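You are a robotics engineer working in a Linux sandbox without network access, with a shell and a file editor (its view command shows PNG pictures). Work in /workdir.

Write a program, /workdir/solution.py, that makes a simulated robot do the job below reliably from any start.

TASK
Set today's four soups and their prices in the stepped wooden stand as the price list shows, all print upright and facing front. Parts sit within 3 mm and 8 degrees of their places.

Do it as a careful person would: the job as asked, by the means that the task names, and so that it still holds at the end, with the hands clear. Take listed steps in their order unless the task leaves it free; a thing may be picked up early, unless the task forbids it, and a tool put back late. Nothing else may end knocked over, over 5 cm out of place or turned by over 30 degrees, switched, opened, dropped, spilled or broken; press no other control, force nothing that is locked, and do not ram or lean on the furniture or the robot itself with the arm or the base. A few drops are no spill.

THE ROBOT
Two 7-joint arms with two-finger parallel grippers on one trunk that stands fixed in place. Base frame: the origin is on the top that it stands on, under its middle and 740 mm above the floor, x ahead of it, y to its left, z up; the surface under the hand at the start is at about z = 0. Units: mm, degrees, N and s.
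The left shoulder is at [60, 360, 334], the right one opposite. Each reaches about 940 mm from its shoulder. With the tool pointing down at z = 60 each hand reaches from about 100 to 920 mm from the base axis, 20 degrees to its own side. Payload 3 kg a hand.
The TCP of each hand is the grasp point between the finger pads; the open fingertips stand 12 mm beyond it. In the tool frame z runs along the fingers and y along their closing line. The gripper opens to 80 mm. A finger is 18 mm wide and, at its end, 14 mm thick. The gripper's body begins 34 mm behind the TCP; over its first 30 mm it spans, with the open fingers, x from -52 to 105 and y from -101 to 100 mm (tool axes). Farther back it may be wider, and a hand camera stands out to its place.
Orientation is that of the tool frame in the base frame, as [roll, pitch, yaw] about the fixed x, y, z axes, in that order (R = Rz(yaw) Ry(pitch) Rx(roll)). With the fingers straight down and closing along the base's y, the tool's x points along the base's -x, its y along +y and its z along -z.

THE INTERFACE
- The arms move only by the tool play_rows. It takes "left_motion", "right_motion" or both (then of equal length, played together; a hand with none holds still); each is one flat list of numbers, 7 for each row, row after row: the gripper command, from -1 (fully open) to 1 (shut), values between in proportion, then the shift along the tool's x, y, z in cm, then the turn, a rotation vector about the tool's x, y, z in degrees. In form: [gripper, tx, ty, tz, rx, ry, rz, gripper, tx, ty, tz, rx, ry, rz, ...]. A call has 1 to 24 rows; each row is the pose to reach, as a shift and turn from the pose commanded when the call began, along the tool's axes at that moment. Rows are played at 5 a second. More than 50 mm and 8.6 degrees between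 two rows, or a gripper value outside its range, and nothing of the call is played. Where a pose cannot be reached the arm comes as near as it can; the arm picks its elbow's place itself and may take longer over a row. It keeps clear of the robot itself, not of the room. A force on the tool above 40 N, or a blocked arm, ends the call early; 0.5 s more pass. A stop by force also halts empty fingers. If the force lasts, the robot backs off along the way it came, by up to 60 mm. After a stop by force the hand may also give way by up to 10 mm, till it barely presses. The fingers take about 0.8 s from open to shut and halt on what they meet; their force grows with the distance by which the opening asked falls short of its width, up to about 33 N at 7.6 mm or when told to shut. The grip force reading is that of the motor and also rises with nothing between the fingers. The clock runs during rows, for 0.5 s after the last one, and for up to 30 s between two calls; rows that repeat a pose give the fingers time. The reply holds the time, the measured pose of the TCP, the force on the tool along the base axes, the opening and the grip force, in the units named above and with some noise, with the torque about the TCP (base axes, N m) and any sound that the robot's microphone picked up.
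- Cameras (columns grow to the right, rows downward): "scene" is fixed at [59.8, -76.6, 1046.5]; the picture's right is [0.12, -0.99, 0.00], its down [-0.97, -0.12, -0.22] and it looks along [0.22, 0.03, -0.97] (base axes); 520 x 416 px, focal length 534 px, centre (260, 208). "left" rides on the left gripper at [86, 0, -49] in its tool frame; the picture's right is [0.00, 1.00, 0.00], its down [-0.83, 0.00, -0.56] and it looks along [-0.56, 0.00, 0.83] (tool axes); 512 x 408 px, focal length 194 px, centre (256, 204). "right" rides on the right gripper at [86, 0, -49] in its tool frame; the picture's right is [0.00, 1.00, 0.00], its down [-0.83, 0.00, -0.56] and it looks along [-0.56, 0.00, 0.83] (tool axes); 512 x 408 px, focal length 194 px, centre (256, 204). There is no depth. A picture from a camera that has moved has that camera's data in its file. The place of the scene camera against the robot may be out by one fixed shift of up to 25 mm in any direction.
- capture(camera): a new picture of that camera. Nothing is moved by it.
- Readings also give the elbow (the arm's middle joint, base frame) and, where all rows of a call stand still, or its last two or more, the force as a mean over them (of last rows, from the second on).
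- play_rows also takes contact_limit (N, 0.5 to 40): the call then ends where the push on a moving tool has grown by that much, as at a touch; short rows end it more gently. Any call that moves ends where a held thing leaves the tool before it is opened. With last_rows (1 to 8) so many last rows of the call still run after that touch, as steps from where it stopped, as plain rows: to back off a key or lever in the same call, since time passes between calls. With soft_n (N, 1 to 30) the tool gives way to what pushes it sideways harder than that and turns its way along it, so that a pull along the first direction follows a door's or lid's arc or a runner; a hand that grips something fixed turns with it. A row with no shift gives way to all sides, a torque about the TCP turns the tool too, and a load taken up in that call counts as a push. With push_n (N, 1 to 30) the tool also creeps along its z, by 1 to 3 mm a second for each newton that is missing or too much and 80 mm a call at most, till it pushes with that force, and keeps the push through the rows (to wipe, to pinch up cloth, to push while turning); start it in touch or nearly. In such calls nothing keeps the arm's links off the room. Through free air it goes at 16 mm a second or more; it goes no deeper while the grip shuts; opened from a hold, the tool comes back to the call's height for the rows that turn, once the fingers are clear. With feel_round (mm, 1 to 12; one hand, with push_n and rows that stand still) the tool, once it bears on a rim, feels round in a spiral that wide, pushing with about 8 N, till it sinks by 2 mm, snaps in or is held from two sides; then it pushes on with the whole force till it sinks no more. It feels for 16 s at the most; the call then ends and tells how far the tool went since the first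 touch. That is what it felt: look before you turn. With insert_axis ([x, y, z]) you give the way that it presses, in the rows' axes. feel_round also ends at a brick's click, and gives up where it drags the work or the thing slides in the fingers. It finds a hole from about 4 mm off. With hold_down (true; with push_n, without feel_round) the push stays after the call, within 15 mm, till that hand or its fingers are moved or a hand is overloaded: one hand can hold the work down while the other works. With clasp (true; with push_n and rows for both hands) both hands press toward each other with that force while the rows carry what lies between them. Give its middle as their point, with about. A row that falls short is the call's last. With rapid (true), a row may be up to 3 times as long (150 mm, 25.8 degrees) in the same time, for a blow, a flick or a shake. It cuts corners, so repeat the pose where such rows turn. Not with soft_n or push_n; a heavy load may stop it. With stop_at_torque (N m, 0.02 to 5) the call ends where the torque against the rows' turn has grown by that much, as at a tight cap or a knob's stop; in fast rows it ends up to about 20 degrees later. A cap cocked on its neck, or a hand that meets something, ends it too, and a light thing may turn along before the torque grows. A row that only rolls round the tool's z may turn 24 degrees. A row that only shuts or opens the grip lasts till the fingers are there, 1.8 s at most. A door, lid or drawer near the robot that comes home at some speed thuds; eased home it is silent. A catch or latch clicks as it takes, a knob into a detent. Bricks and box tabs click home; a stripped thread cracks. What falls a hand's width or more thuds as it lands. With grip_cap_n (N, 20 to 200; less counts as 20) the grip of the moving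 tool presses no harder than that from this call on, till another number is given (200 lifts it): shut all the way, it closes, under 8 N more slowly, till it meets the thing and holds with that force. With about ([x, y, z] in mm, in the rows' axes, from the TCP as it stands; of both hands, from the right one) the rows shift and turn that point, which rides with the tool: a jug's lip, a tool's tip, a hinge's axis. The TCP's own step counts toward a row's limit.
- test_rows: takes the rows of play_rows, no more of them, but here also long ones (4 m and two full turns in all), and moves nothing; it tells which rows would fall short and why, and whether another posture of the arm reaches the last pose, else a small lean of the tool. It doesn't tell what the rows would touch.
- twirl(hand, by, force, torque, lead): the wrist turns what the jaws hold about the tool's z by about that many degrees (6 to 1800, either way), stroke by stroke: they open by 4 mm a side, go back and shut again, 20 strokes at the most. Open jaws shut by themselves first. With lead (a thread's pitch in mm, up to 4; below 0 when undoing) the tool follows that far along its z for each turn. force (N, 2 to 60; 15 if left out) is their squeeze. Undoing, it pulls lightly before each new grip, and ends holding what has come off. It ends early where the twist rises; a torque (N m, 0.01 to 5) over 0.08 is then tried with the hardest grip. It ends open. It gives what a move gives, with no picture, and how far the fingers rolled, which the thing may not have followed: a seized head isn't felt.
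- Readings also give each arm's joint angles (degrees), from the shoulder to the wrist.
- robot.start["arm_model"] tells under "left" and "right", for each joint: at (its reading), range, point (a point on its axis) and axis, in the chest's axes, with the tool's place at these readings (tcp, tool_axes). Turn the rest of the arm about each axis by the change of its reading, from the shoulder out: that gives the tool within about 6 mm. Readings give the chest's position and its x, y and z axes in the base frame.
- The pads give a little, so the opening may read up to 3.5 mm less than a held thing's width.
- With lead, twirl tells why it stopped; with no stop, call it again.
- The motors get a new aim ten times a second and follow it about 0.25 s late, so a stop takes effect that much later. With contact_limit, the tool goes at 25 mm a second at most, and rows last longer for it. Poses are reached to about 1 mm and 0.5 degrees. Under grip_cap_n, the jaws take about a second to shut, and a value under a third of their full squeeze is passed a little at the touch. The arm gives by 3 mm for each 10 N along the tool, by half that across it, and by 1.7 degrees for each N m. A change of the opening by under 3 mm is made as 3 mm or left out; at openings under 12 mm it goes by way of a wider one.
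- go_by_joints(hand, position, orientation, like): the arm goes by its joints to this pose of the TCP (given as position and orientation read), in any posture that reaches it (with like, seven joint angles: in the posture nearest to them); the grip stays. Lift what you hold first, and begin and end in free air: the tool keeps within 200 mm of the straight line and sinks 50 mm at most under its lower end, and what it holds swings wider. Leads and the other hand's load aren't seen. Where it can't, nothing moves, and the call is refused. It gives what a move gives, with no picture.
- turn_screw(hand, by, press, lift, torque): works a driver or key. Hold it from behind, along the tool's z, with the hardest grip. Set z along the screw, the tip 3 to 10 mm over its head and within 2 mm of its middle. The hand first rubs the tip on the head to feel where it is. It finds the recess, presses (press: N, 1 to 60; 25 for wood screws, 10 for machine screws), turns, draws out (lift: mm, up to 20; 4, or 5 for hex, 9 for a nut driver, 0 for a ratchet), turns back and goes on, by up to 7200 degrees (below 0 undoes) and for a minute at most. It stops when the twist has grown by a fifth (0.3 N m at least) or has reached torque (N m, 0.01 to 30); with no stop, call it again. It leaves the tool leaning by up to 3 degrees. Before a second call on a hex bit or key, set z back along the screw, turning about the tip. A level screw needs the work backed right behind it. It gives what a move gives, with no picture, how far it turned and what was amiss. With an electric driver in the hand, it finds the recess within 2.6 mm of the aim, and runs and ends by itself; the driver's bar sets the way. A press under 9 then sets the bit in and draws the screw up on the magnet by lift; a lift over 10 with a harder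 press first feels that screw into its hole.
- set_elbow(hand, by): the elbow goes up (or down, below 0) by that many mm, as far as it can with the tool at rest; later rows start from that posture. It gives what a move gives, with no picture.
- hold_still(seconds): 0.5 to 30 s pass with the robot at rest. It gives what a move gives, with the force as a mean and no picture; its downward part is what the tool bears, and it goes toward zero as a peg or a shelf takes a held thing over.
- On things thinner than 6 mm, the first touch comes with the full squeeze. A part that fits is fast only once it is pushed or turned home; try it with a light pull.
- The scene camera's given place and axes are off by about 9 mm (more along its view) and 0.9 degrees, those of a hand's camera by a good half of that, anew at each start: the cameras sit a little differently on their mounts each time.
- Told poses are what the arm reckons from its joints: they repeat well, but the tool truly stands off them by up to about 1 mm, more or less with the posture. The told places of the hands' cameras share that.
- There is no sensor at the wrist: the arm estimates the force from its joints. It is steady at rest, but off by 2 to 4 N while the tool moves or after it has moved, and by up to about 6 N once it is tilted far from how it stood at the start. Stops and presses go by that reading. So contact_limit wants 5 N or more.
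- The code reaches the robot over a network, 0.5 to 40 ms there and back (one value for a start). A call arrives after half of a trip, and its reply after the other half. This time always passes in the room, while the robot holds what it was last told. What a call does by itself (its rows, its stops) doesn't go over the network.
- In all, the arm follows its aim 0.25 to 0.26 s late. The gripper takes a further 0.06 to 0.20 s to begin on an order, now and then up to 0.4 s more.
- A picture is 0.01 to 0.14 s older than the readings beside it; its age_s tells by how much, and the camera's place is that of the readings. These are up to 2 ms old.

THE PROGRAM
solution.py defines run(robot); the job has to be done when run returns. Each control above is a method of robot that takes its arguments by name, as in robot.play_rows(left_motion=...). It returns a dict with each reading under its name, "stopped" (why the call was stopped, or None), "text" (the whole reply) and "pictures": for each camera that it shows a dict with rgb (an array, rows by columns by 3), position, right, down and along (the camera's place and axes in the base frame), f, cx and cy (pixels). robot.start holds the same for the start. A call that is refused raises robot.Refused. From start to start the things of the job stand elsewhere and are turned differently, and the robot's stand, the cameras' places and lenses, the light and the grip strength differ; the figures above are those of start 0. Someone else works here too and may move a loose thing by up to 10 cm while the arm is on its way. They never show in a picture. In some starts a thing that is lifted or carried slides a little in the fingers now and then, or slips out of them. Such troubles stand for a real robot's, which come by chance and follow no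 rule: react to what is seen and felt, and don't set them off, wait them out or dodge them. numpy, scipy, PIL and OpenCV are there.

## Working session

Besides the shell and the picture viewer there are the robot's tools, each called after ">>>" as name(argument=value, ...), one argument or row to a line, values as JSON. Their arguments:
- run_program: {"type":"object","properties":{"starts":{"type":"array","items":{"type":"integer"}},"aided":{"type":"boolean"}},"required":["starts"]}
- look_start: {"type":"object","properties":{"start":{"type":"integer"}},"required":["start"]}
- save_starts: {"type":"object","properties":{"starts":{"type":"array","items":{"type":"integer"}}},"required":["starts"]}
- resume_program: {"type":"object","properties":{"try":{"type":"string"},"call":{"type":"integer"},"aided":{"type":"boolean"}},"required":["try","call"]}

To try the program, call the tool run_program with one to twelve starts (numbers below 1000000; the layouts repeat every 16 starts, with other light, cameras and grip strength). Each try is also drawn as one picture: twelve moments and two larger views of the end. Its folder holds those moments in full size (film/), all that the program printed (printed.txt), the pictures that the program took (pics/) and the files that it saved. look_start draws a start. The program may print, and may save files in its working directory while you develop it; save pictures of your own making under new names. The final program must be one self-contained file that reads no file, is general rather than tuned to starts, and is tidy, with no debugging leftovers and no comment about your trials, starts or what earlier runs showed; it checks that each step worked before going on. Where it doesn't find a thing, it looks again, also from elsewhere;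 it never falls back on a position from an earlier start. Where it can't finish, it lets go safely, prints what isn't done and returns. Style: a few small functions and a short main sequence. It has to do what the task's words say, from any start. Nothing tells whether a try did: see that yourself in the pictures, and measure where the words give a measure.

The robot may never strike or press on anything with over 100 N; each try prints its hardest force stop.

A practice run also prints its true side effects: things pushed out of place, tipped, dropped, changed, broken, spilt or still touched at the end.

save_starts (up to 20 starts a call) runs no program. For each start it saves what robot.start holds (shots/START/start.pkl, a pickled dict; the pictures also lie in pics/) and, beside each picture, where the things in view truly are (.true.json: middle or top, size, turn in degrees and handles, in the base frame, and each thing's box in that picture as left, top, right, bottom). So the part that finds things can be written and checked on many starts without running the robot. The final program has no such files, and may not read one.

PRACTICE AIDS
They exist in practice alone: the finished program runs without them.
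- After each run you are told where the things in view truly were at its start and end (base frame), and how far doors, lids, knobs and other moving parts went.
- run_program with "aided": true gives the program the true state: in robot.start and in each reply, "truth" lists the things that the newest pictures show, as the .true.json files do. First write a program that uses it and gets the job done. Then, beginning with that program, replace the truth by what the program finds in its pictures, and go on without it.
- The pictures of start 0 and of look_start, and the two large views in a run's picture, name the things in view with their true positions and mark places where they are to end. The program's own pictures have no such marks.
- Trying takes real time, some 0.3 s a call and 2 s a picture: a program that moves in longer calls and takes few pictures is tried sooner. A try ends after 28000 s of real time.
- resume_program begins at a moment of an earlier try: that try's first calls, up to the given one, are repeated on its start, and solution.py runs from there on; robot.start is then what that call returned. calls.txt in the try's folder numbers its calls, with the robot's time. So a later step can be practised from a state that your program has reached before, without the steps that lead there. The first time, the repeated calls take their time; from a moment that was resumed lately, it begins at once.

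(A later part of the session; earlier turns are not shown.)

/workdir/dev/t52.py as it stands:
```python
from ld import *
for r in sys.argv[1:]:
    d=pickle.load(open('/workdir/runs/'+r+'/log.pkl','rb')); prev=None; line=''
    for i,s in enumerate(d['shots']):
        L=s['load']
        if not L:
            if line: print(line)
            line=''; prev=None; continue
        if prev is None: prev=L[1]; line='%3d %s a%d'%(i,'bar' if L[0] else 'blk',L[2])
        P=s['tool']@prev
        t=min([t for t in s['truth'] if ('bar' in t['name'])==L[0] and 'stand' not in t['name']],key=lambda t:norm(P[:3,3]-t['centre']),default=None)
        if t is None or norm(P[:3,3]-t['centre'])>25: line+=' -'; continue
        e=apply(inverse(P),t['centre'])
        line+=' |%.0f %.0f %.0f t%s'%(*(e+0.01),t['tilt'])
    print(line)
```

>>> run_program(
  starts=[0,1,2,3,6,8,9,10,12,14],
  aided=true,
)

```text
start 0: the program ran to its end; ended at 3722 s after 1280 calls; force stops 0; side effects: none; picture: runs/025_start0/film.png
truly, at the start (base frame, mm): price stand middle [237.0, -7.0, 44.0], turned -177.0 degrees; clam chowder name bar middle [150.0, 207.0, 18.0], turned 81.0 degrees; number two block middle [88.0, -213.0, 18.0], turned -111.0 degrees; number nine block middle [517.0, -345.0, 18.0], turned 124.0 degrees; number nine block middle [358.0, -356.0, 18.0], turned 164.0 degrees; tomato basil name bar middle [294.0, 262.0, 18.0], turned -88.0 degrees; number eight block middle [381.0, -169.0, 18.0], turned -57.0 degrees; number four block middle [327.0, -277.0, 18.0], turned 93.0 degrees; number nine block middle [446.0, -334.0, 18.0], turned -149.0 degrees; tortilla name bar middle [508.0, 236.0, 18.0], turned -30.0 degrees; number one block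 middle [493.0, -247.0, 18.0], turned -114.0 degrees; number zero block middle [324.0, -160.0, 18.0], turned -66.0 degrees; number four block middle [218.0, -274.0, 18.0], turned -86.0 degrees; number nine block middle [217.0, -232.0, 18.0], turned -82.0 degrees; black bean name bar middle [461.0, 16.0, 18.0], turned -57.0 degrees; number nine block middle [372.0, -313.0, 18.0], turned -168.0 degrees
truly, at the end (base frame, mm): price stand middle [237.0, -7.0, 44.0], turned -177.0 degrees; clam chowder name bar middle [150.0, 207.0, 18.0], turned 81.0 degrees; number one block middle [212.0, -420.0, 18.0], turned 179.0 degrees; number two block middle [89.0, -213.0, 18.0], turned -111.0 degrees; number nine block middle [517.0, -345.0, 18.0], turned 124.0 degrees; number nine block middle [325.0, -360.0, 12.0], turned -58.0 degrees; tomato basil name bar middle [294.0, 262.0, 18.0], turned -88.0 degrees; number eight block middle [381.0, -169.0, 18.0], turned -57.0 degrees; number four block middle [327.0, -277.0, 18.0], turned 93.0 degrees; number nine block middle [446.0, -334.0, 18.0], turned -149.0 degrees; tortilla name bar middle [508.0, 236.0, 18.0], turned -30.0 degrees; number one block middle [493.0, -247.0, 18.0], turned -114.0 degrees; number zero block middle [324.0, -160.0, 18.0], turned -66.0 degrees; number four block middle [218.0, -274.0, 18.0], turned -86.0 degrees; number nine block middle [217.0, -232.0, 18.0], turned -82.0 degrees; black bean name bar middle [460.0, -560.0, 18.0], turned -57.0 degrees
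Looking again: a part did not stay where it was set down
Looking again: a part did not stay where it was set down
Looking again: the fingers did not close on the part
Looking again: a part slipped out of the fingers
Empty: [(0, 0), (0, 2), (0, 3), (0, 4), (1, 0), (1, 1), (1, 2), (1, 3), (1, 4), (2, 0), (2, 2), (2, 3), (2, 4), (3, 0), (3, 1), (3, 2), (3, 3), (3, 4)]
real 5231 cpu 2150 pics 194

start 1: the program ran to its end; ended at 1918 s after 1037 calls; force stops 0; side effects: none; picture: runs/025_start1/film.png
truly, at the start (base frame, mm): price stand middle [376.0, -99.0, 44.0], turned -77.0 degrees; clam chowder name bar middle [238.0, 344.0, 18.0], turned 114.0 degrees; number one block middle [252.0, -345.0, 18.0], turned -126.0 degrees; number two block middle [578.0, -301.0, 18.0], turned 40.0 degrees; number nine block middle [410.0, -309.0, 18.0], turned 111.0 degrees; number nine block middle [94.0, -31.0, 18.0], turned -82.0 degrees; tomato basil name bar middle [201.0, 100.0, 18.0], turned 103.0 degrees; number eight block middle [507.0, -470.0, 18.0], turned 179.0 degrees; number four block middle [178.0, -80.0, 18.0], turned -150.0 degrees; number nine block middle [208.0, -306.0, 18.0], turned 56.0 degrees; number one block middle [386.0, -421.0, 18.0], turned -126.0 degrees; number zero block middle [466.0, -343.0, 18.0], turned -86.0 degrees; number four block middle [437.0, -412.0, 18.0], turned -31.0 degrees; number nine block middle [395.0, -505.0, 18.0], turned 98.0 degrees; black bean name bar middle [274.0, 160.0, 18.0], turned -105.0 degrees; number nine block middle [149.0, 83.0, 18.0], turned 119.0 degrees
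truly, at the end (base frame, mm): price stand middle [376.0, -99.0, 44.0], turned -77.0 degrees; clam chowder name bar middle [344.0, -40.0, 60.0], turned -77.0 degrees; number one block middle [378.0, -117.0, 70.0], turned -122.0 degrees; number two block middle [468.0, -130.0, 100.0], turned -61.0 degrees; number nine block middle [421.0, -219.0, 71.0], turned -77.0 degrees; number nine block middle [380.0, -165.0, 60.0], turned -68.0 degrees; tomato basil name bar middle [375.0, -18.0, 71.0], turned -77.0 degrees; number eight block middle [412.0, -147.0, 70.0], turned -77.0 degrees; number four block middle [318.0, -213.0, 31.0], turned -77.0 degrees; number nine block middle [373.0, -231.0, 51.0], turned -76.0 degrees; tortilla name bar middle [325.0, -30.0, 51.0], turned -77.0 degrees; number one block middle [349.0, -131.0, 51.0], turned -77.0 degrees; number zero block middle [356.0, -160.0, 51.0], turned -77.0 degrees; number four block middle [366.0, -202.0, 51.0], turned -77.0 degrees; number nine block middle [368.0, -143.0, 60.0], turned -77.0 degrees; black bean name bar middle [277.0, -41.0, 31.0], turned -77.0 degrees
Looking again: the stand has been moved
Looking again: the left arm cannot go down here
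Looking again: a part did not stay where it was set down
Looking again: a part slipped out of the fingers
Looking again: a part did not stay where it was set down
Looking again: a part did not stay where it was set down
Empty: []
real 2651 cpu 450 pics 200

start 2: the program ran to its end; ended at 1463 s after 763 calls; force stops 0; side effects: none; picture: runs/025_start2/film.png
truly, at the start (base frame, mm): price stand middle [358.0, -42.0, 44.0], turned -91.0 degrees; clam chowder name bar middle [279.0, 304.0, 18.0], turned -96.0 degrees; number one block middle [271.0, -434.0, 18.0], turned 99.0 degrees; number two block middle [173.0, -178.0, 18.0], turned 84.0 degrees; number nine block middle [219.0, -169.0, 18.0], turned -31.0 degrees; number nine block middle [294.0, -502.0, 18.0], turned 148.0 degrees; tomato basil name bar middle [118.0, -31.0, 18.0], turned -179.0 degrees; number eight block middle [85.0, -166.0, 18.0], turned 65.0 degrees; number four block middle [486.0, -532.0, 18.0], turned 113.0 degrees; tortilla name bar middle [401.0, 231.0, 18.0], turned -100.0 degrees; number one block middle [388.0, -313.0, 18.0], turned -125.0 degrees; number zero block middle [521.0, -328.0, 18.0], turned 137.0 degrees; number four block middle [151.0, -235.0, 18.0], turned -166.0 degrees; number nine block middle [189.0, -112.0, 18.0], turned 142.0 degrees; black bean name bar middle [161.0, 85.0, 18.0], turned 32.0 degrees; number nine block middle [146.0, 11.0, 18.0], turned -14.0 degrees
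truly, at the end (base frame, mm): price stand middle [358.0, -42.0, 44.0], turned -91.0 degrees; clam chowder name bar middle [279.0, 304.0, 18.0], turned -96.0 degrees; number one block middle [325.0, -63.0, 51.0], turned -91.0 degrees; number two block middle [173.0, -178.0, 18.0], turned 84.0 degrees; number nine block middle [273.0, -169.0, 31.0], turned -91.0 degrees; number nine block middle [294.0, -502.0, 18.0], turned 148.0 degrees; tomato basil name bar middle [118.0, -31.0, 18.0], turned -179.0 degrees; number eight block middle [85.0, -166.0, 18.0], turned 65.0 degrees; number four block middle [366.0, -63.0, 80.0], turned -103.0 degrees; number nine block middle [374.0, -144.0, 71.0], turned 89.0 degrees; tortilla name bar middle [347.0, 49.0, 60.0], turned -91.0 degrees; number one block middle [388.0, -313.0, 18.0], turned -125.0 degrees; number zero block middle [330.0, -96.0, 55.0], turned -91.0 degrees; number four block middle [274.0, -139.0, 31.0], turned -91.0 degrees; number nine block middle [189.0, -112.0, 18.0], turned 142.0 degrees; black bean name bar middle [276.0, 38.0, 31.0], turned -91.0 degrees
Looking again: a part did not stay where it was set down
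Looking again: a part slipped out of the fingers
Looking again: a part did not stay where it was set down
Looking again: a part did not stay where it was set down
Empty: []
real 2286 cpu 397 pics 154

start 3: the program ran to its end; ended at 2083 s after 1016 calls; force stops 7, the hardest at 49 N; side effects: pb name is still touched; picture: runs/025_start3/film.png
truly, at the start (base frame, mm): price stand middle [359.0, 139.0, 44.0], turned -95.0 degrees; clam chowder name bar middle [379.0, 502.0, 18.0], turned 4.0 degrees; number one block middle [204.0, -226.0, 18.0], turned 32.0 degrees; number two block middle [249.0, -189.0, 18.0], turned -166.0 degrees; number nine block middle [106.0, -28.0, 18.0], turned 143.0 degrees; number nine block middle [168.0, -42.0, 18.0], turned 43.0 degrees; tomato basil name bar middle [176.0, 294.0, 18.0], turned -108.0 degrees; number eight block middle [133.0, 26.0, 18.0], turned -173.0 degrees; number four block middle [274.0, -340.0, 18.0], turned -30.0 degrees; number nine block middle [203.0, 3.0, 18.0], turned 55.0 degrees; tortilla name bar middle [459.0, 424.0, 18.0], turned 0.0 degrees; number one block middle [400.0, -240.0, 18.0], turned -140.0 degrees; number zero block middle [392.0, -180.0, 18.0], turned -176.0 degrees; number four block middle [431.0, -78.0, 18.0], turned 127.0 degrees; number nine block middle [527.0, -274.0, 18.0], turned 37.0 degrees; black bean name bar middle [258.0, 416.0, 18.0], turned -108.0 degrees
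truly, at the end (base frame, mm): price stand middle [359.0, 139.0, 44.0], turned -95.0 degrees; clam chowder name bar middle [379.0, 502.0, 18.0], turned 4.0 degrees; number one block middle [204.0, -226.0, 18.0], turned 32.0 degrees; number two block middle [249.0, -189.0, 18.0], turned -166.0 degrees; number nine block middle [106.0, -28.0, 18.0], turned 143.0 degrees; number nine block middle [265.0, 19.0, 31.0], turned -95.0 degrees; tomato basil name bar middle [160.0, 297.0, 18.0], turned -94.0 degrees; number eight block middle [133.0, 26.0, 18.0], turned -173.0 degrees; number four block middle [274.0, -340.0, 18.0], turned -30.0 degrees; number nine block middle [313.0, 103.0, 60.0], turned -114.0 degrees; tortilla name bar middle [431.0, -388.0, 18.0], turned 44.0 degrees; number one block middle [324.0, 172.0, 50.0], turned 176.0 degrees; number zero block middle [386.0, 177.0, 70.0], turned -95.0 degrees; number four block middle [268.0, 49.0, 31.0], turned -95.0 degrees; number nine block middle [527.0, -274.0, 18.0], turned 37.0 degrees; black bean name bar middle [283.0, 225.0, 31.0], turned -95.0 degrees
Looking again: the fingers did not close on the part
Looking again: a part did not stay where it was set down
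Looking again: a part is no longer where it was
Looking again: a part slipped out of the fingers
Looking again: a part did not stay where it was set down
Looking again: a part slipped out of the fingers
Looking again: a part did not stay where it was set down
Looking again: a part slipped out of the fingers
Looking again: a part slipped out of the fingers
Looking again: a part slipped out of the fingers
Empty: [(2, 0), (2, 2), (2, 3), (2, 4), (3, 0), (3, 1), (3, 2), (3, 3), (3, 4)]
real 3052 cpu 628 pics 206

start 6: the program ran to its end; ended at 2244 s after 1105 calls; force stops 0; side effects: none; picture: runs/025_start6/film.png
truly, at the start (base frame, mm): price stand middle [337.0, 201.0, 44.0], turned -90.0 degrees; clam chowder name bar middle [411.0, 492.0, 18.0], turned 85.0 degrees; number one block middle [116.0, -26.0, 18.0], turned 153.0 degrees; number two block middle [110.0, 94.0, 18.0], turned 3.0 degrees; number nine block middle [352.0, -227.0, 18.0], turned 91.0 degrees; number nine block middle [438.0, -24.0, 18.0], turned -145.0 degrees; tomato basil name bar middle [148.0, 187.0, 18.0], turned -84.0 degrees; number eight block middle [356.0, -59.0, 18.0], turned -148.0 degrees; number four block middle [423.0, -88.0, 18.0], turned -43.0 degrees; number nine block middle [71.0, 164.0, 18.0], turned 78.0 degrees; tortilla name bar middle [305.0, 583.0, 18.0], turned 171.0 degrees; number one block middle [393.0, 7.0, 18.0], turned -29.0 degrees; number zero block middle [203.0, -103.0, 18.0], turned 176.0 degrees; number four block middle [239.0, -263.0, 18.0], turned -9.0 degrees; number nine block middle [179.0, -158.0, 18.0], turned -41.0 degrees; number nine block middle [307.0, -84.0, 18.0], turned -168.0 degrees
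truly, at the end (base frame, mm): 
Looking again: the stand was not seen clearly
Looking again: the stand was not seen clearly
Looking again: a part slipped out of the fingers
Looking again: a part did not stay where it was set down
Looking again: the fingers did not close on the part
Looking again: a part slipped out of the fingers
Looking again: a part slipped out of the fingers
Looking again: a part did not stay where it was set down
Looking again: a part did not stay where it was set down
Looking again: a part did not stay where it was set down
Empty: [(3, 1), (3, 2), (3, 3), (3, 4)]
real 2897 cpu 584 pics 229

start 8: the program crashed; ended at 1282 s after 647 calls; force stops 1, the hardest at 40 N; side effects: pb name is still touched; picture: runs/025_start8/film.png
truly, at the start (base frame, mm): price stand middle [367.0, 30.0, 44.0], turned -93.0 degrees; clam chowder name bar middle [409.0, 292.0, 18.0], turned -70.0 degrees; number one block middle [139.0, 97.0, 18.0], turned -162.0 degrees; number two block middle [409.0, -325.0, 18.0], turned -72.0 degrees; number nine block middle [366.0, -445.0, 18.0], turned 88.0 degrees; number nine block middle [367.0, -220.0, 18.0], turned -106.0 degrees; tomato basil name bar middle [505.0, 422.0, 18.0], turned -159.0 degrees; number eight block middle [109.0, -46.0, 18.0], turned -80.0 degrees; number four block middle [221.0, -218.0, 18.0], turned 12.0 degrees; number nine block middle [202.0, 44.0, 18.0], turned -3.0 degrees; tortilla name bar middle [52.0, 209.0, 18.0], turned -146.0 degrees; number one block middle [222.0, -121.0, 18.0], turned -45.0 degrees; number zero block middle [464.0, -177.0, 18.0], turned -103.0 degrees; number four block middle [237.0, -324.0, 18.0], turned -75.0 degrees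; number nine block middle [409.0, -397.0, 18.0], turned 166.0 degrees; black bean name bar middle [192.0, 240.0, 18.0], turned 88.0 degrees
truly, at the end (base frame, mm): price stand middle [367.0, 30.0, 44.0], turned -93.0 degrees; clam chowder name bar middle [409.0, 292.0, 18.0], turned -70.0 degrees; number one block middle [139.0, 97.0, 18.0], turned -162.0 degrees; number two block middle [409.0, -325.0, 18.0], turned -72.0 degrees; number nine block middle [366.0, -445.0, 18.0], turned 88.0 degrees; number nine block middle [328.0, -96.0, 51.0], turned -92.0 degrees; tomato basil name bar middle [505.0, 422.0, 18.0], turned -159.0 degrees; number eight block middle [109.0, -46.0, 18.0], turned -80.0 degrees; number four block middle [330.0, -66.0, 51.0], turned -93.0 degrees; number nine block middle [278.0, -93.0, 31.0], turned -93.0 degrees; tortilla name bar middle [6.0, 206.0, 144.0], turned -146.0 degrees; number one block middle [333.0, 7.0, 51.0], turned -93.0 degrees; number zero block middle [332.0, -23.0, 51.0], turned -93.0 degrees; number four block middle [279.0, -63.0, 31.0], turned -93.0 degrees; number nine block middle [409.0, -397.0, 18.0], turned 166.0 degrees; black bean name bar middle [288.0, 110.0, 36.0], turned -93.0 degrees
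Looking again: the fingers did not close on the part
Looking again: the left arm cannot go down here
Looking again: a part did not stay where it was set down
Looking again: no free way for the left arm
Looking again: no free way for the left arm
Looking again: no free way for the left arm
Looking again: no free way for the left arm
Looking again: no free way for the left arm
Looking again: no free way for the left arm
Looking again: no free way for the left arm
real 2200 cpu 429 pics 114
Traceback (most recent call last):
  File "solution.py", line 1636, in run
    _run(R())
    ~~~~^^^^^
  File "solution.py", line 1601, in run
    rig.rest(arm)
    ~~~~~~~~^^^^^
  File "solution.py", line 973, in rest
    self.travel(arm, arm.rest)
    ~~~~~~~~~~~^^^^^^^^^^^^^^^
  File "solution.py", line 962, in travel
    way = self.route(arm, goal, self.airspace(arm, arm.hand(), self.joints(other)), plain=tries_left == 3)
  File "solution.py", line 939, in route
    raise NoWay(f"no free way for the {arm.name} arm")
<run_path>.NoWay: no free way for the left arm

start 9: the program ran to its end; ended at 1564 s after 820 calls; force stops 0; side effects: none; picture: runs/025_start9/film.png
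truly, at the start (base frame, mm): price stand middle [363.0, 207.0, 44.0], turned 90.0 degrees; clam chowder name bar middle [234.0, 542.0, 18.0], turned 41.0 degrees; number one block middle [499.0, 171.0, 18.0], turned -38.0 degrees; number two block middle [447.0, -152.0, 18.0], turned 19.0 degrees; number nine block middle [359.0, -37.0, 18.0], turned 36.0 degrees; number nine block middle [155.0, 283.0, 18.0], turned 89.0 degrees; tomato basil name bar middle [210.0, 205.0, 18.0], turned -108.0 degrees; number eight block middle [256.0, -212.0, 18.0], turned 45.0 degrees; number four block middle [432.0, -37.0, 18.0], turned -44.0 degrees; number nine block middle [118.0, 203.0, 18.0], turned -20.0 degrees; tortilla name bar middle [527.0, 477.0, 18.0], turned 93.0 degrees; number one block middle [280.0, -5.0, 18.0], turned 144.0 degrees; number zero block middle [486.0, -25.0, 18.0], turned 120.0 degrees; number four block middle [101.0, 78.0, 18.0], turned 163.0 degrees; number nine block middle [197.0, -294.0, 18.0], turned 61.0 degrees; black bean name bar middle [434.0, 539.0, 18.0], turned -38.0 degrees
truly, at the end (base frame, mm): price stand middle [363.0, 207.0, 44.0], turned 90.0 degrees; clam chowder name bar middle [234.0, 542.0, 18.0], turned 41.0 degrees; number one block middle [499.0, 171.0, 18.0], turned -38.0 degrees; number two block middle [447.0, -152.0, 18.0], turned 19.0 degrees; number nine block middle [359.0, -37.0, 18.0], turned 36.0 degrees; number nine block middle [155.0, 283.0, 18.0], turned 89.0 degrees; tomato basil name bar middle [425.0, -315.0, 18.0], turned 12.0 degrees; number eight block middle [256.0, -212.0, 18.0], turned 45.0 degrees; number four block middle [432.0, -37.0, 18.0], turned -44.0 degrees; number nine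 block middle [181.0, -69.0, 18.0], turned 40.0 degrees; tortilla name bar middle [527.0, 477.0, 18.0], turned 93.0 degrees; number one block middle [280.0, -5.0, 18.0], turned 144.0 degrees; number zero block middle [486.0, -25.0, 18.0], turned 120.0 degrees; number four block middle [101.0, 78.0, 18.0], turned 163.0 degrees; number nine block middle [197.0, -294.0, 18.0], turned 61.0 degrees; black bean name bar middle [434.0, 539.0, 18.0], turned -38.0 degrees
Looking again: the stand was not seen clearly
Looking again: the price list could not be read
Looking again: the price list could not be read
Looking again: the price list could not be read
Looking again: the price list could not be read
Looking again: the price list could not be read
Looking again: the price list could not be read
Looking again: the price list could not be read
Looking again: a part did not stay where it was set down
Looking again: a part did not stay where it was set down
Empty: [(0, 0), (0, 2), (0, 3), (0, 4), (1, 0), (1, 1), (1, 2), (1, 3), (1, 4), (2, 0), (2, 2), (2, 3), (2, 4), (3, 0), (3, 1), (3, 2), (3, 3), (3, 4)]
real 2140 cpu 363 pics 195

start 10: the program ran to its end; ended at 2080 s after 974 calls; force stops 0; side effects: none; picture: runs/025_start10/film.png
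truly, at the start (base frame, mm): price stand middle [387.0, 25.0, 44.0], turned 94.0 degrees; clam chowder name bar middle [390.0, 320.0, 18.0], turned -93.0 degrees; number one block middle [400.0, -175.0, 18.0], turned -46.0 degrees; number two block middle [132.0, -183.0, 18.0], turned 34.0 degrees; number nine block middle [115.0, -94.0, 18.0], turned -94.0 degrees; number nine block middle [356.0, -221.0, 18.0], turned 80.0 degrees; tomato basil name bar middle [261.0, 269.0, 18.0], turned 123.0 degrees; number eight block middle [238.0, 1.0, 18.0], turned -132.0 degrees; number four block middle [464.0, -271.0, 18.0], turned -64.0 degrees; number nine block middle [514.0, -288.0, 18.0], turned 61.0 degrees; tortilla name bar middle [470.0, 336.0, 18.0], turned 98.0 degrees; number one block middle [95.0, 14.0, 18.0], turned -38.0 degrees; number zero block middle [192.0, -280.0, 18.0], turned -53.0 degrees; number four block middle [254.0, -385.0, 18.0], turned 110.0 degrees; number nine block middle [498.0, -202.0, 18.0], turned 68.0 degrees; black bean name bar middle [104.0, 184.0, 18.0], turned -17.0 degrees
truly, at the end (base frame, mm): price stand middle [387.0, 25.0, 44.0], turned 94.0 degrees; clam chowder name bar middle [390.0, 320.0, 18.0], turned -93.0 degrees; number one block middle [351.0, 112.0, 80.0], turned 82.0 degrees; number two block middle [132.0, -183.0, 18.0], turned 34.0 degrees; number nine block middle [462.0, 158.0, 31.0], turned 94.0 degrees; number nine block middle [356.0, -221.0, 18.0], turned 80.0 degrees; tomato basil name bar middle [261.0, 269.0, 18.0], turned 123.0 degrees; number eight block middle [180.0, 35.0, 18.0], turned -20.0 degrees; number four block middle [464.0, -271.0, 18.0], turned -64.0 degrees; number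 nine block middle [514.0, -288.0, 18.0], turned 61.0 degrees; tortilla name bar middle [426.0, -89.0, 56.0], turned 101.0 degrees; number one block middle [95.0, 14.0, 18.0], turned -38.0 degrees; number zero block middle [408.0, 84.0, 53.0], turned 45.0 degrees; number four block middle [463.0, 127.0, 31.0], turned 94.0 degrees; number nine block middle [466.0, 85.0, 31.0], turned 94.0 degrees; black bean name bar middle [438.0, 30.0, 53.0], turned 85.0 degrees
Looking again: the fingers did not close on the part
Looking again: the fingers did not close on the part
Looking again: the fingers did not close on the part
Looking again: a part did not stay where it was set down
Looking again: the fingers did not close on the part
Looking again: a part did not stay where it was set down
Empty: []
real 2858 cpu 592 pics 183

start 12: the program ran to its end; ended at 1523 s after 842 calls; force stops 0; side effects: none; picture: runs/025_start12/film.png
truly, at the start (base frame, mm): price stand middle [341.0, 69.0, 44.0], turned -89.0 degrees; clam chowder name bar middle [480.0, 181.0, 18.0], turned -85.0 degrees; number one block middle [440.0, -252.0, 18.0], turned 155.0 degrees; number two block middle [68.0, -125.0, 18.0], turned 22.0 degrees; number nine block middle [401.0, -412.0, 18.0], turned -12.0 degrees; number nine block middle [374.0, -277.0, 18.0], turned -179.0 degrees; tomato basil name bar middle [138.0, 210.0, 18.0], turned 112.0 degrees; number eight block middle [287.0, -367.0, 18.0], turned -14.0 degrees; number four block middle [80.0, -25.0, 18.0], turned -43.0 degrees; number nine block middle [479.0, -80.0, 18.0], turned 92.0 degrees; tortilla name bar middle [565.0, 340.0, 18.0], turned -77.0 degrees; number one block middle [158.0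, 70.0, 18.0], turned -179.0 degrees; number zero block middle [282.0, -160.0, 18.0], turned 113.0 degrees; number nine block middle [407.0, -188.0, 18.0], turned 168.0 degrees; black bean name bar middle [224.0, 355.0, 18.0], turned -12.0 degrees; number nine block middle [478.0, -165.0, 18.0], turned 59.0 degrees
truly, at the end (base frame, mm): price stand middle [341.0, 69.0, 44.0], turned -89.0 degrees; number one block middle [440.0, -252.0, 18.0], turned 155.0 degrees; number two block middle [68.0, -125.0, 18.0], turned 22.0 degrees; number nine block middle [374.0, -277.0, 18.0], turned -179.0 degrees; tomato basil name bar middle [138.0, 210.0, 18.0], turned 112.0 degrees; number eight block middle [287.0, -367.0, 18.0], turned -14.0 degrees; number four block middle [80.0, -25.0, 18.0], turned -43.0 degrees; number nine block middle [497.0, -418.0, 18.0], turned 91.0 degrees; tortilla name bar middle [565.0, 340.0, 18.0], turned -77.0 degrees; number one block middle [158.0, 70.0, 18.0], turned -179.0 degrees; number four block middle [181.0, -210.0, 18.0], turned 51.0 degrees; number nine block middle [478.0, -165.0, 18.0], turned 59.0 degrees; number nine block middle [225.0, -304.0, 18.0], turned 109.0 degrees
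Looking again: the stand was not seen clearly
Looking again: the price list could not be read
Looking again: the stand was not seen clearly
Looking again: the stand was not seen clearly
Looking again: the stand was not seen clearly
Looking again: the stand was not seen clearly
Looking again: a part slipped out of the fingers
Looking again: a part did not stay where it was set down
Looking again: the stand has been moved
Looking again: a part did not stay where it was set down
Empty: [(1, 0), (1, 1), (1, 3), (1, 4), (2, 0), (2, 2), (2, 3), (2, 4), (3, 0), (3, 1), (3, 2), (3, 3), (3, 4)]
real 2030 cpu 299 pics 193

start 14: the program ran to its end; ended at 1545 s after 672 calls; force stops 0; side effects: none; picture: runs/025_start14/film.png
truly, at the start (base frame, mm): price stand middle [315.0, -63.0, 44.0], turned -89.0 degrees; clam chowder name bar middle [83.0, 161.0, 18.0], turned -1.0 degrees; number two block middle [370.0, -545.0, 18.0], turned 104.0 degrees; number nine block middle [461.0, -177.0, 18.0], turned 23.0 degrees; number nine block middle [450.0, 98.0, 18.0], turned 157.0 degrees; tomato basil name bar middle [392.0, 243.0, 18.0], turned 100.0 degrees; number eight block middle [494.0, -310.0, 18.0], turned -121.0 degrees; number four block middle [488.0, 51.0, 18.0], turned 13.0 degrees; number nine block middle [155.0, -226.0, 18.0], turned 144.0 degrees; tortilla name bar middle [510.0, 220.0, 18.0], turned -4.0 degrees; number one block middle [300.0, -531.0, 18.0], turned -175.0 degrees; number zero block middle [405.0, -353.0, 18.0], turned -136.0 degrees; number four block middle [241.0, -331.0, 18.0], turned -12.0 degrees; number nine block middle [479.0, -228.0, 18.0], turned -125.0 degrees; black bean name bar middle [244.0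, 146.0, 18.0], turned -175.0 degrees; number nine block middle [322.0, -272.0, 18.0], turned -107.0 degrees
truly, at the end (base frame, mm): price stand middle [315.0, -63.0, 44.0], turned -89.0 degrees; clam chowder name bar middle [83.0, 161.0, 18.0], turned -1.0 degrees; number one block middle [215.0, -421.0, 18.0], turned -108.0 degrees; number two block middle [370.0, -545.0, 18.0], turned 104.0 degrees; number nine block middle [495.0, -526.0, 18.0], turned 145.0 degrees; number nine block middle [494.0, 315.0, 18.0], turned 158.0 degrees; tomato basil name bar middle [392.0, 243.0, 18.0], turned 100.0 degrees; number eight block middle [494.0, -310.0, 18.0], turned -121.0 degrees; number four block middle [488.0, 51.0, 18.0], turned 13.0 degrees; number nine block middle [155.0, -226.0, 18.0], turned 144.0 degrees; tortilla name bar middle [510.0, 220.0, 18.0], turned -4.0 degrees; number one block middle [300.0, -531.0, 18.0], turned -175.0 degrees; number zero block middle [405.0, -353.0, 18.0], turned -136.0 degrees; number four block middle [241.0, -331.0, 18.0], turned -12.0 degrees; number nine block middle [238.0, -175.0, 30.0], turned 11.0 degrees; black bean name bar middle [230.0, 14.0, 31.0], turned -89.0 degrees
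Looking again: the fingers did not close on the part
Looking again: a part did not stay where it was set down
Looking again: a part did not stay where it was set down
Looking again: a part slipped out of the fingers
Looking again: the hand met something on its way down
Looking again: a part did not stay where it was set down
Looking again: the hand met something on its way down
Looking again: a part did not stay where it was set down
Looking again: the hand met something on its way down
Looking again: a part did not stay where it was set down
Empty: [(0, 2), (0, 3), (0, 4), (1, 0), (1, 1), (1, 2), (1, 3), (1, 4), (2, 0), (2, 2), (2, 3), (2, 4), (3, 0), (3, 1), (3, 2), (3, 3), (3, 4)]
real 2444 cpu 486 pics 143
```

```bash
cd /workdir
sed -n '1,14p;300,313p' /tmp/top.log | cut -c1-90 | grep -v '^$' | head -22; for s in 0 1 2 3 6 8 9 10 12 14; do echo -n "$s: lifts $(grep -c ' gripped ' runs/025_start$s/notes.txt) slips $(grep -c 'slipped' runs/025_start$s/notes.txt) ins $(grep -c ' insert ' runs/025_start$s/notes.txt) felt $(grep -c ' felt ' runs/025_start$s/notes.txt) | "; done; echo; cat runs/025_start*/notes.txt | grep '!!' | sed -e 's/^ *[0-9]* *[0-9]* //' -e 's/ \[.*//' -e 's/left\|right/X/' | sort | uniq -c | sort -rn
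```

```text
03:35:53
%Cpu(s):  2.4 us,  0.0 sy,  0.0 ni, 95.2 id,  2.4 wa,  0.0 hi,  0.0 si,  0.0 st 
MiB Mem :   3984.7 total,   3312.1 free,    391.6 used,    515.2 buff/cache     
MiB Swap:      0.0 total,      0.0 free,      0.0 used.   3593.1 avail Mem 
  PID USER      PR  NI    VIRT    RES    SHR S  %CPU  %MEM     TIME+ COMMAND
    1 root      10 -10   66264  14100   9992 S   0.0   0.3   1:16.65 process_a+
    2 root      20   0       0      0      0 S   0.0   0.0   0:00.00 kthreadd
    3 root      20   0       0      0      0 S   0.0   0.0   0:00.00 pool_work+
    4 root       0 -20       0      0      0 I   0.0   0.0   0:00.00 kworker/R+
    5 root       0 -20       0      0      0 I   0.0   0.0   0:00.00 kworker/R+
    6 root       0 -20       0      0      0 I   0.0   0.0   0:00.00 kworker/R+
    7 root       0 -20       0      0      0 I   0.0   0.0   0:00.00 kworker/R+
03:37:53
04:21:59
%Cpu(s): 93.2 us,  0.0 sy,  0.0 ni,  0.0 id,  0.0 wa,  0.0 hi,  0.0 si,  6.8 st 
MiB Mem :   3984.7 total,   2151.3 free,   1569.8 used,    504.5 buff/cache     
MiB Swap:      0.0 total,      0.0 free,      0.0 used.   2414.9 avail Mem 
  PID USER      PR  NI    VIRT    RES    SHR S  %CPU  %MEM     TIME+ COMMAND
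 6478 agent     20   0  745724 357172  61468 R  65.4   8.8  11:34.93 python3.13
 6419 agent     20   0  755652 369544  62984 R  60.8   9.1   8:42.75 python3.13
 6412 agent     20   0  743576 355140  61596 R  42.1   8.7   9:44.22 python3.13
    1 root      10 -10   71316  18308   9992 S   0.0   0.4   1:36.78 process_a+
0: lifts 3 slips 1 ins 0 felt 0 | 1: lifts 22 slips 1 ins 12 felt 2 | 2: lifts 14 slips 1 ins 4 felt 3 | 3: lifts 17 slips 5 ins 4 felt 3 | 6: lifts 21 slips 3 ins 9 felt 3 | 8: lifts 10 slips 0 ins 8 felt 1 | 9: lifts 2 slips 0 ins 0 felt 0 | 10: lifts 11 slips 0 ins 3 felt 0 | 12: lifts 8 slips 1 ins 5 felt 2 | 14: lifts 7 slips 1 ins 1 felt 0 | 
    102 !!NoWay the X arm cannot go down here
    101 !!NoWay go_by_joints was refused: it found no way there; nothing moved
     30 !!NoWay no free way for the X arm
     27 !!Trouble a part did not stay where it was set down
     13 !!Trouble a part slipped out of the fingers
      9 !!Trouble the fingers did not close on the part
      8 !!Trouble the stand was not seen clearly
      8 !!Trouble the price list could not be read
      3 !!Trouble the hand met something on its way down
      2 !!Trouble the stand has been moved
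      1 !!Trouble a part is no longer where it was
```

```bash
cd /workdir/dev; for s in 0 1 2 3 6 8 9 10 12 14; do python t52.py 025_start$s | sed "s/^/$s: /"; done > /tmp/holds.txt; wc -l /tmp/holds.txt; python - <<'E'
import re
for l in open('/tmp/holds.txt'):
    p=[list(map(int,re.findall(r'-?\d+',x))) for x in l.split('|')[1:]]
    p=[x for x in p if len(x)>=4]
    if len(p)>1 and (max(abs(a-b) for x in p for a,b in zip(x[:3],p[0][:3]))>=2 or max(abs(x[3]-p[0][3]) for x in p)>=3) or (p and max(map(abs,p[0][:3]))>2): print(l.strip()[:120])
E
```

```text
119 /tmp/holds.txt
0:  61 blk a1 |2 -0 0 t11 |2 -0 1 t0
1:  63 bar a1 |-1 0 0 t0 |1 1 0 t0 |0 -0 -0 t0
2:  57 blk a1 |4 -0 0 t1 |3 0 0 t1 |3 -0 1 t1
2: 105 blk a0 |-0 0 1 t90 |1 0 0 t13
3: 128 bar a1 |-4 -1 -0 t0
3: 166 bar a1 |-1 0 -0 t90 |-1 0 -0 t0
9: 177 bar a1 |-0 0 1 t20 |0 0 2 t1
12: 159 blk a1 |3 -0 0 t0 |0 0 0 t0 |1 1 0 t0
12: 174 blk a1 |5 -0 0 t0 |5 0 1 t0
14:  80 blk a1 |-0 -1 0 t0 |-1 1 -0 t0
14:  91 bar a1 |-1 1 0 t0 |1 1 -0 t0 |0 1 -0 t0
```

```bash
cd /workdir && ls && wc -l src/*.py
```

```text
dev
mk.sh
old
pics
runs
shots
solution.py
src
start0
  104 src/a_geo.py
  141 src/b_arm.py
  225 src/c_see.py
  114 src/d_stand.py
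  141 src/e_parts.py
   82 src/f_world.py
  227 src/g_rig.py
  137 src/h_survey.py
  165 src/i_plan.py
  152 src/j_handle.py
  114 src/k_job.py
 1602 total
```

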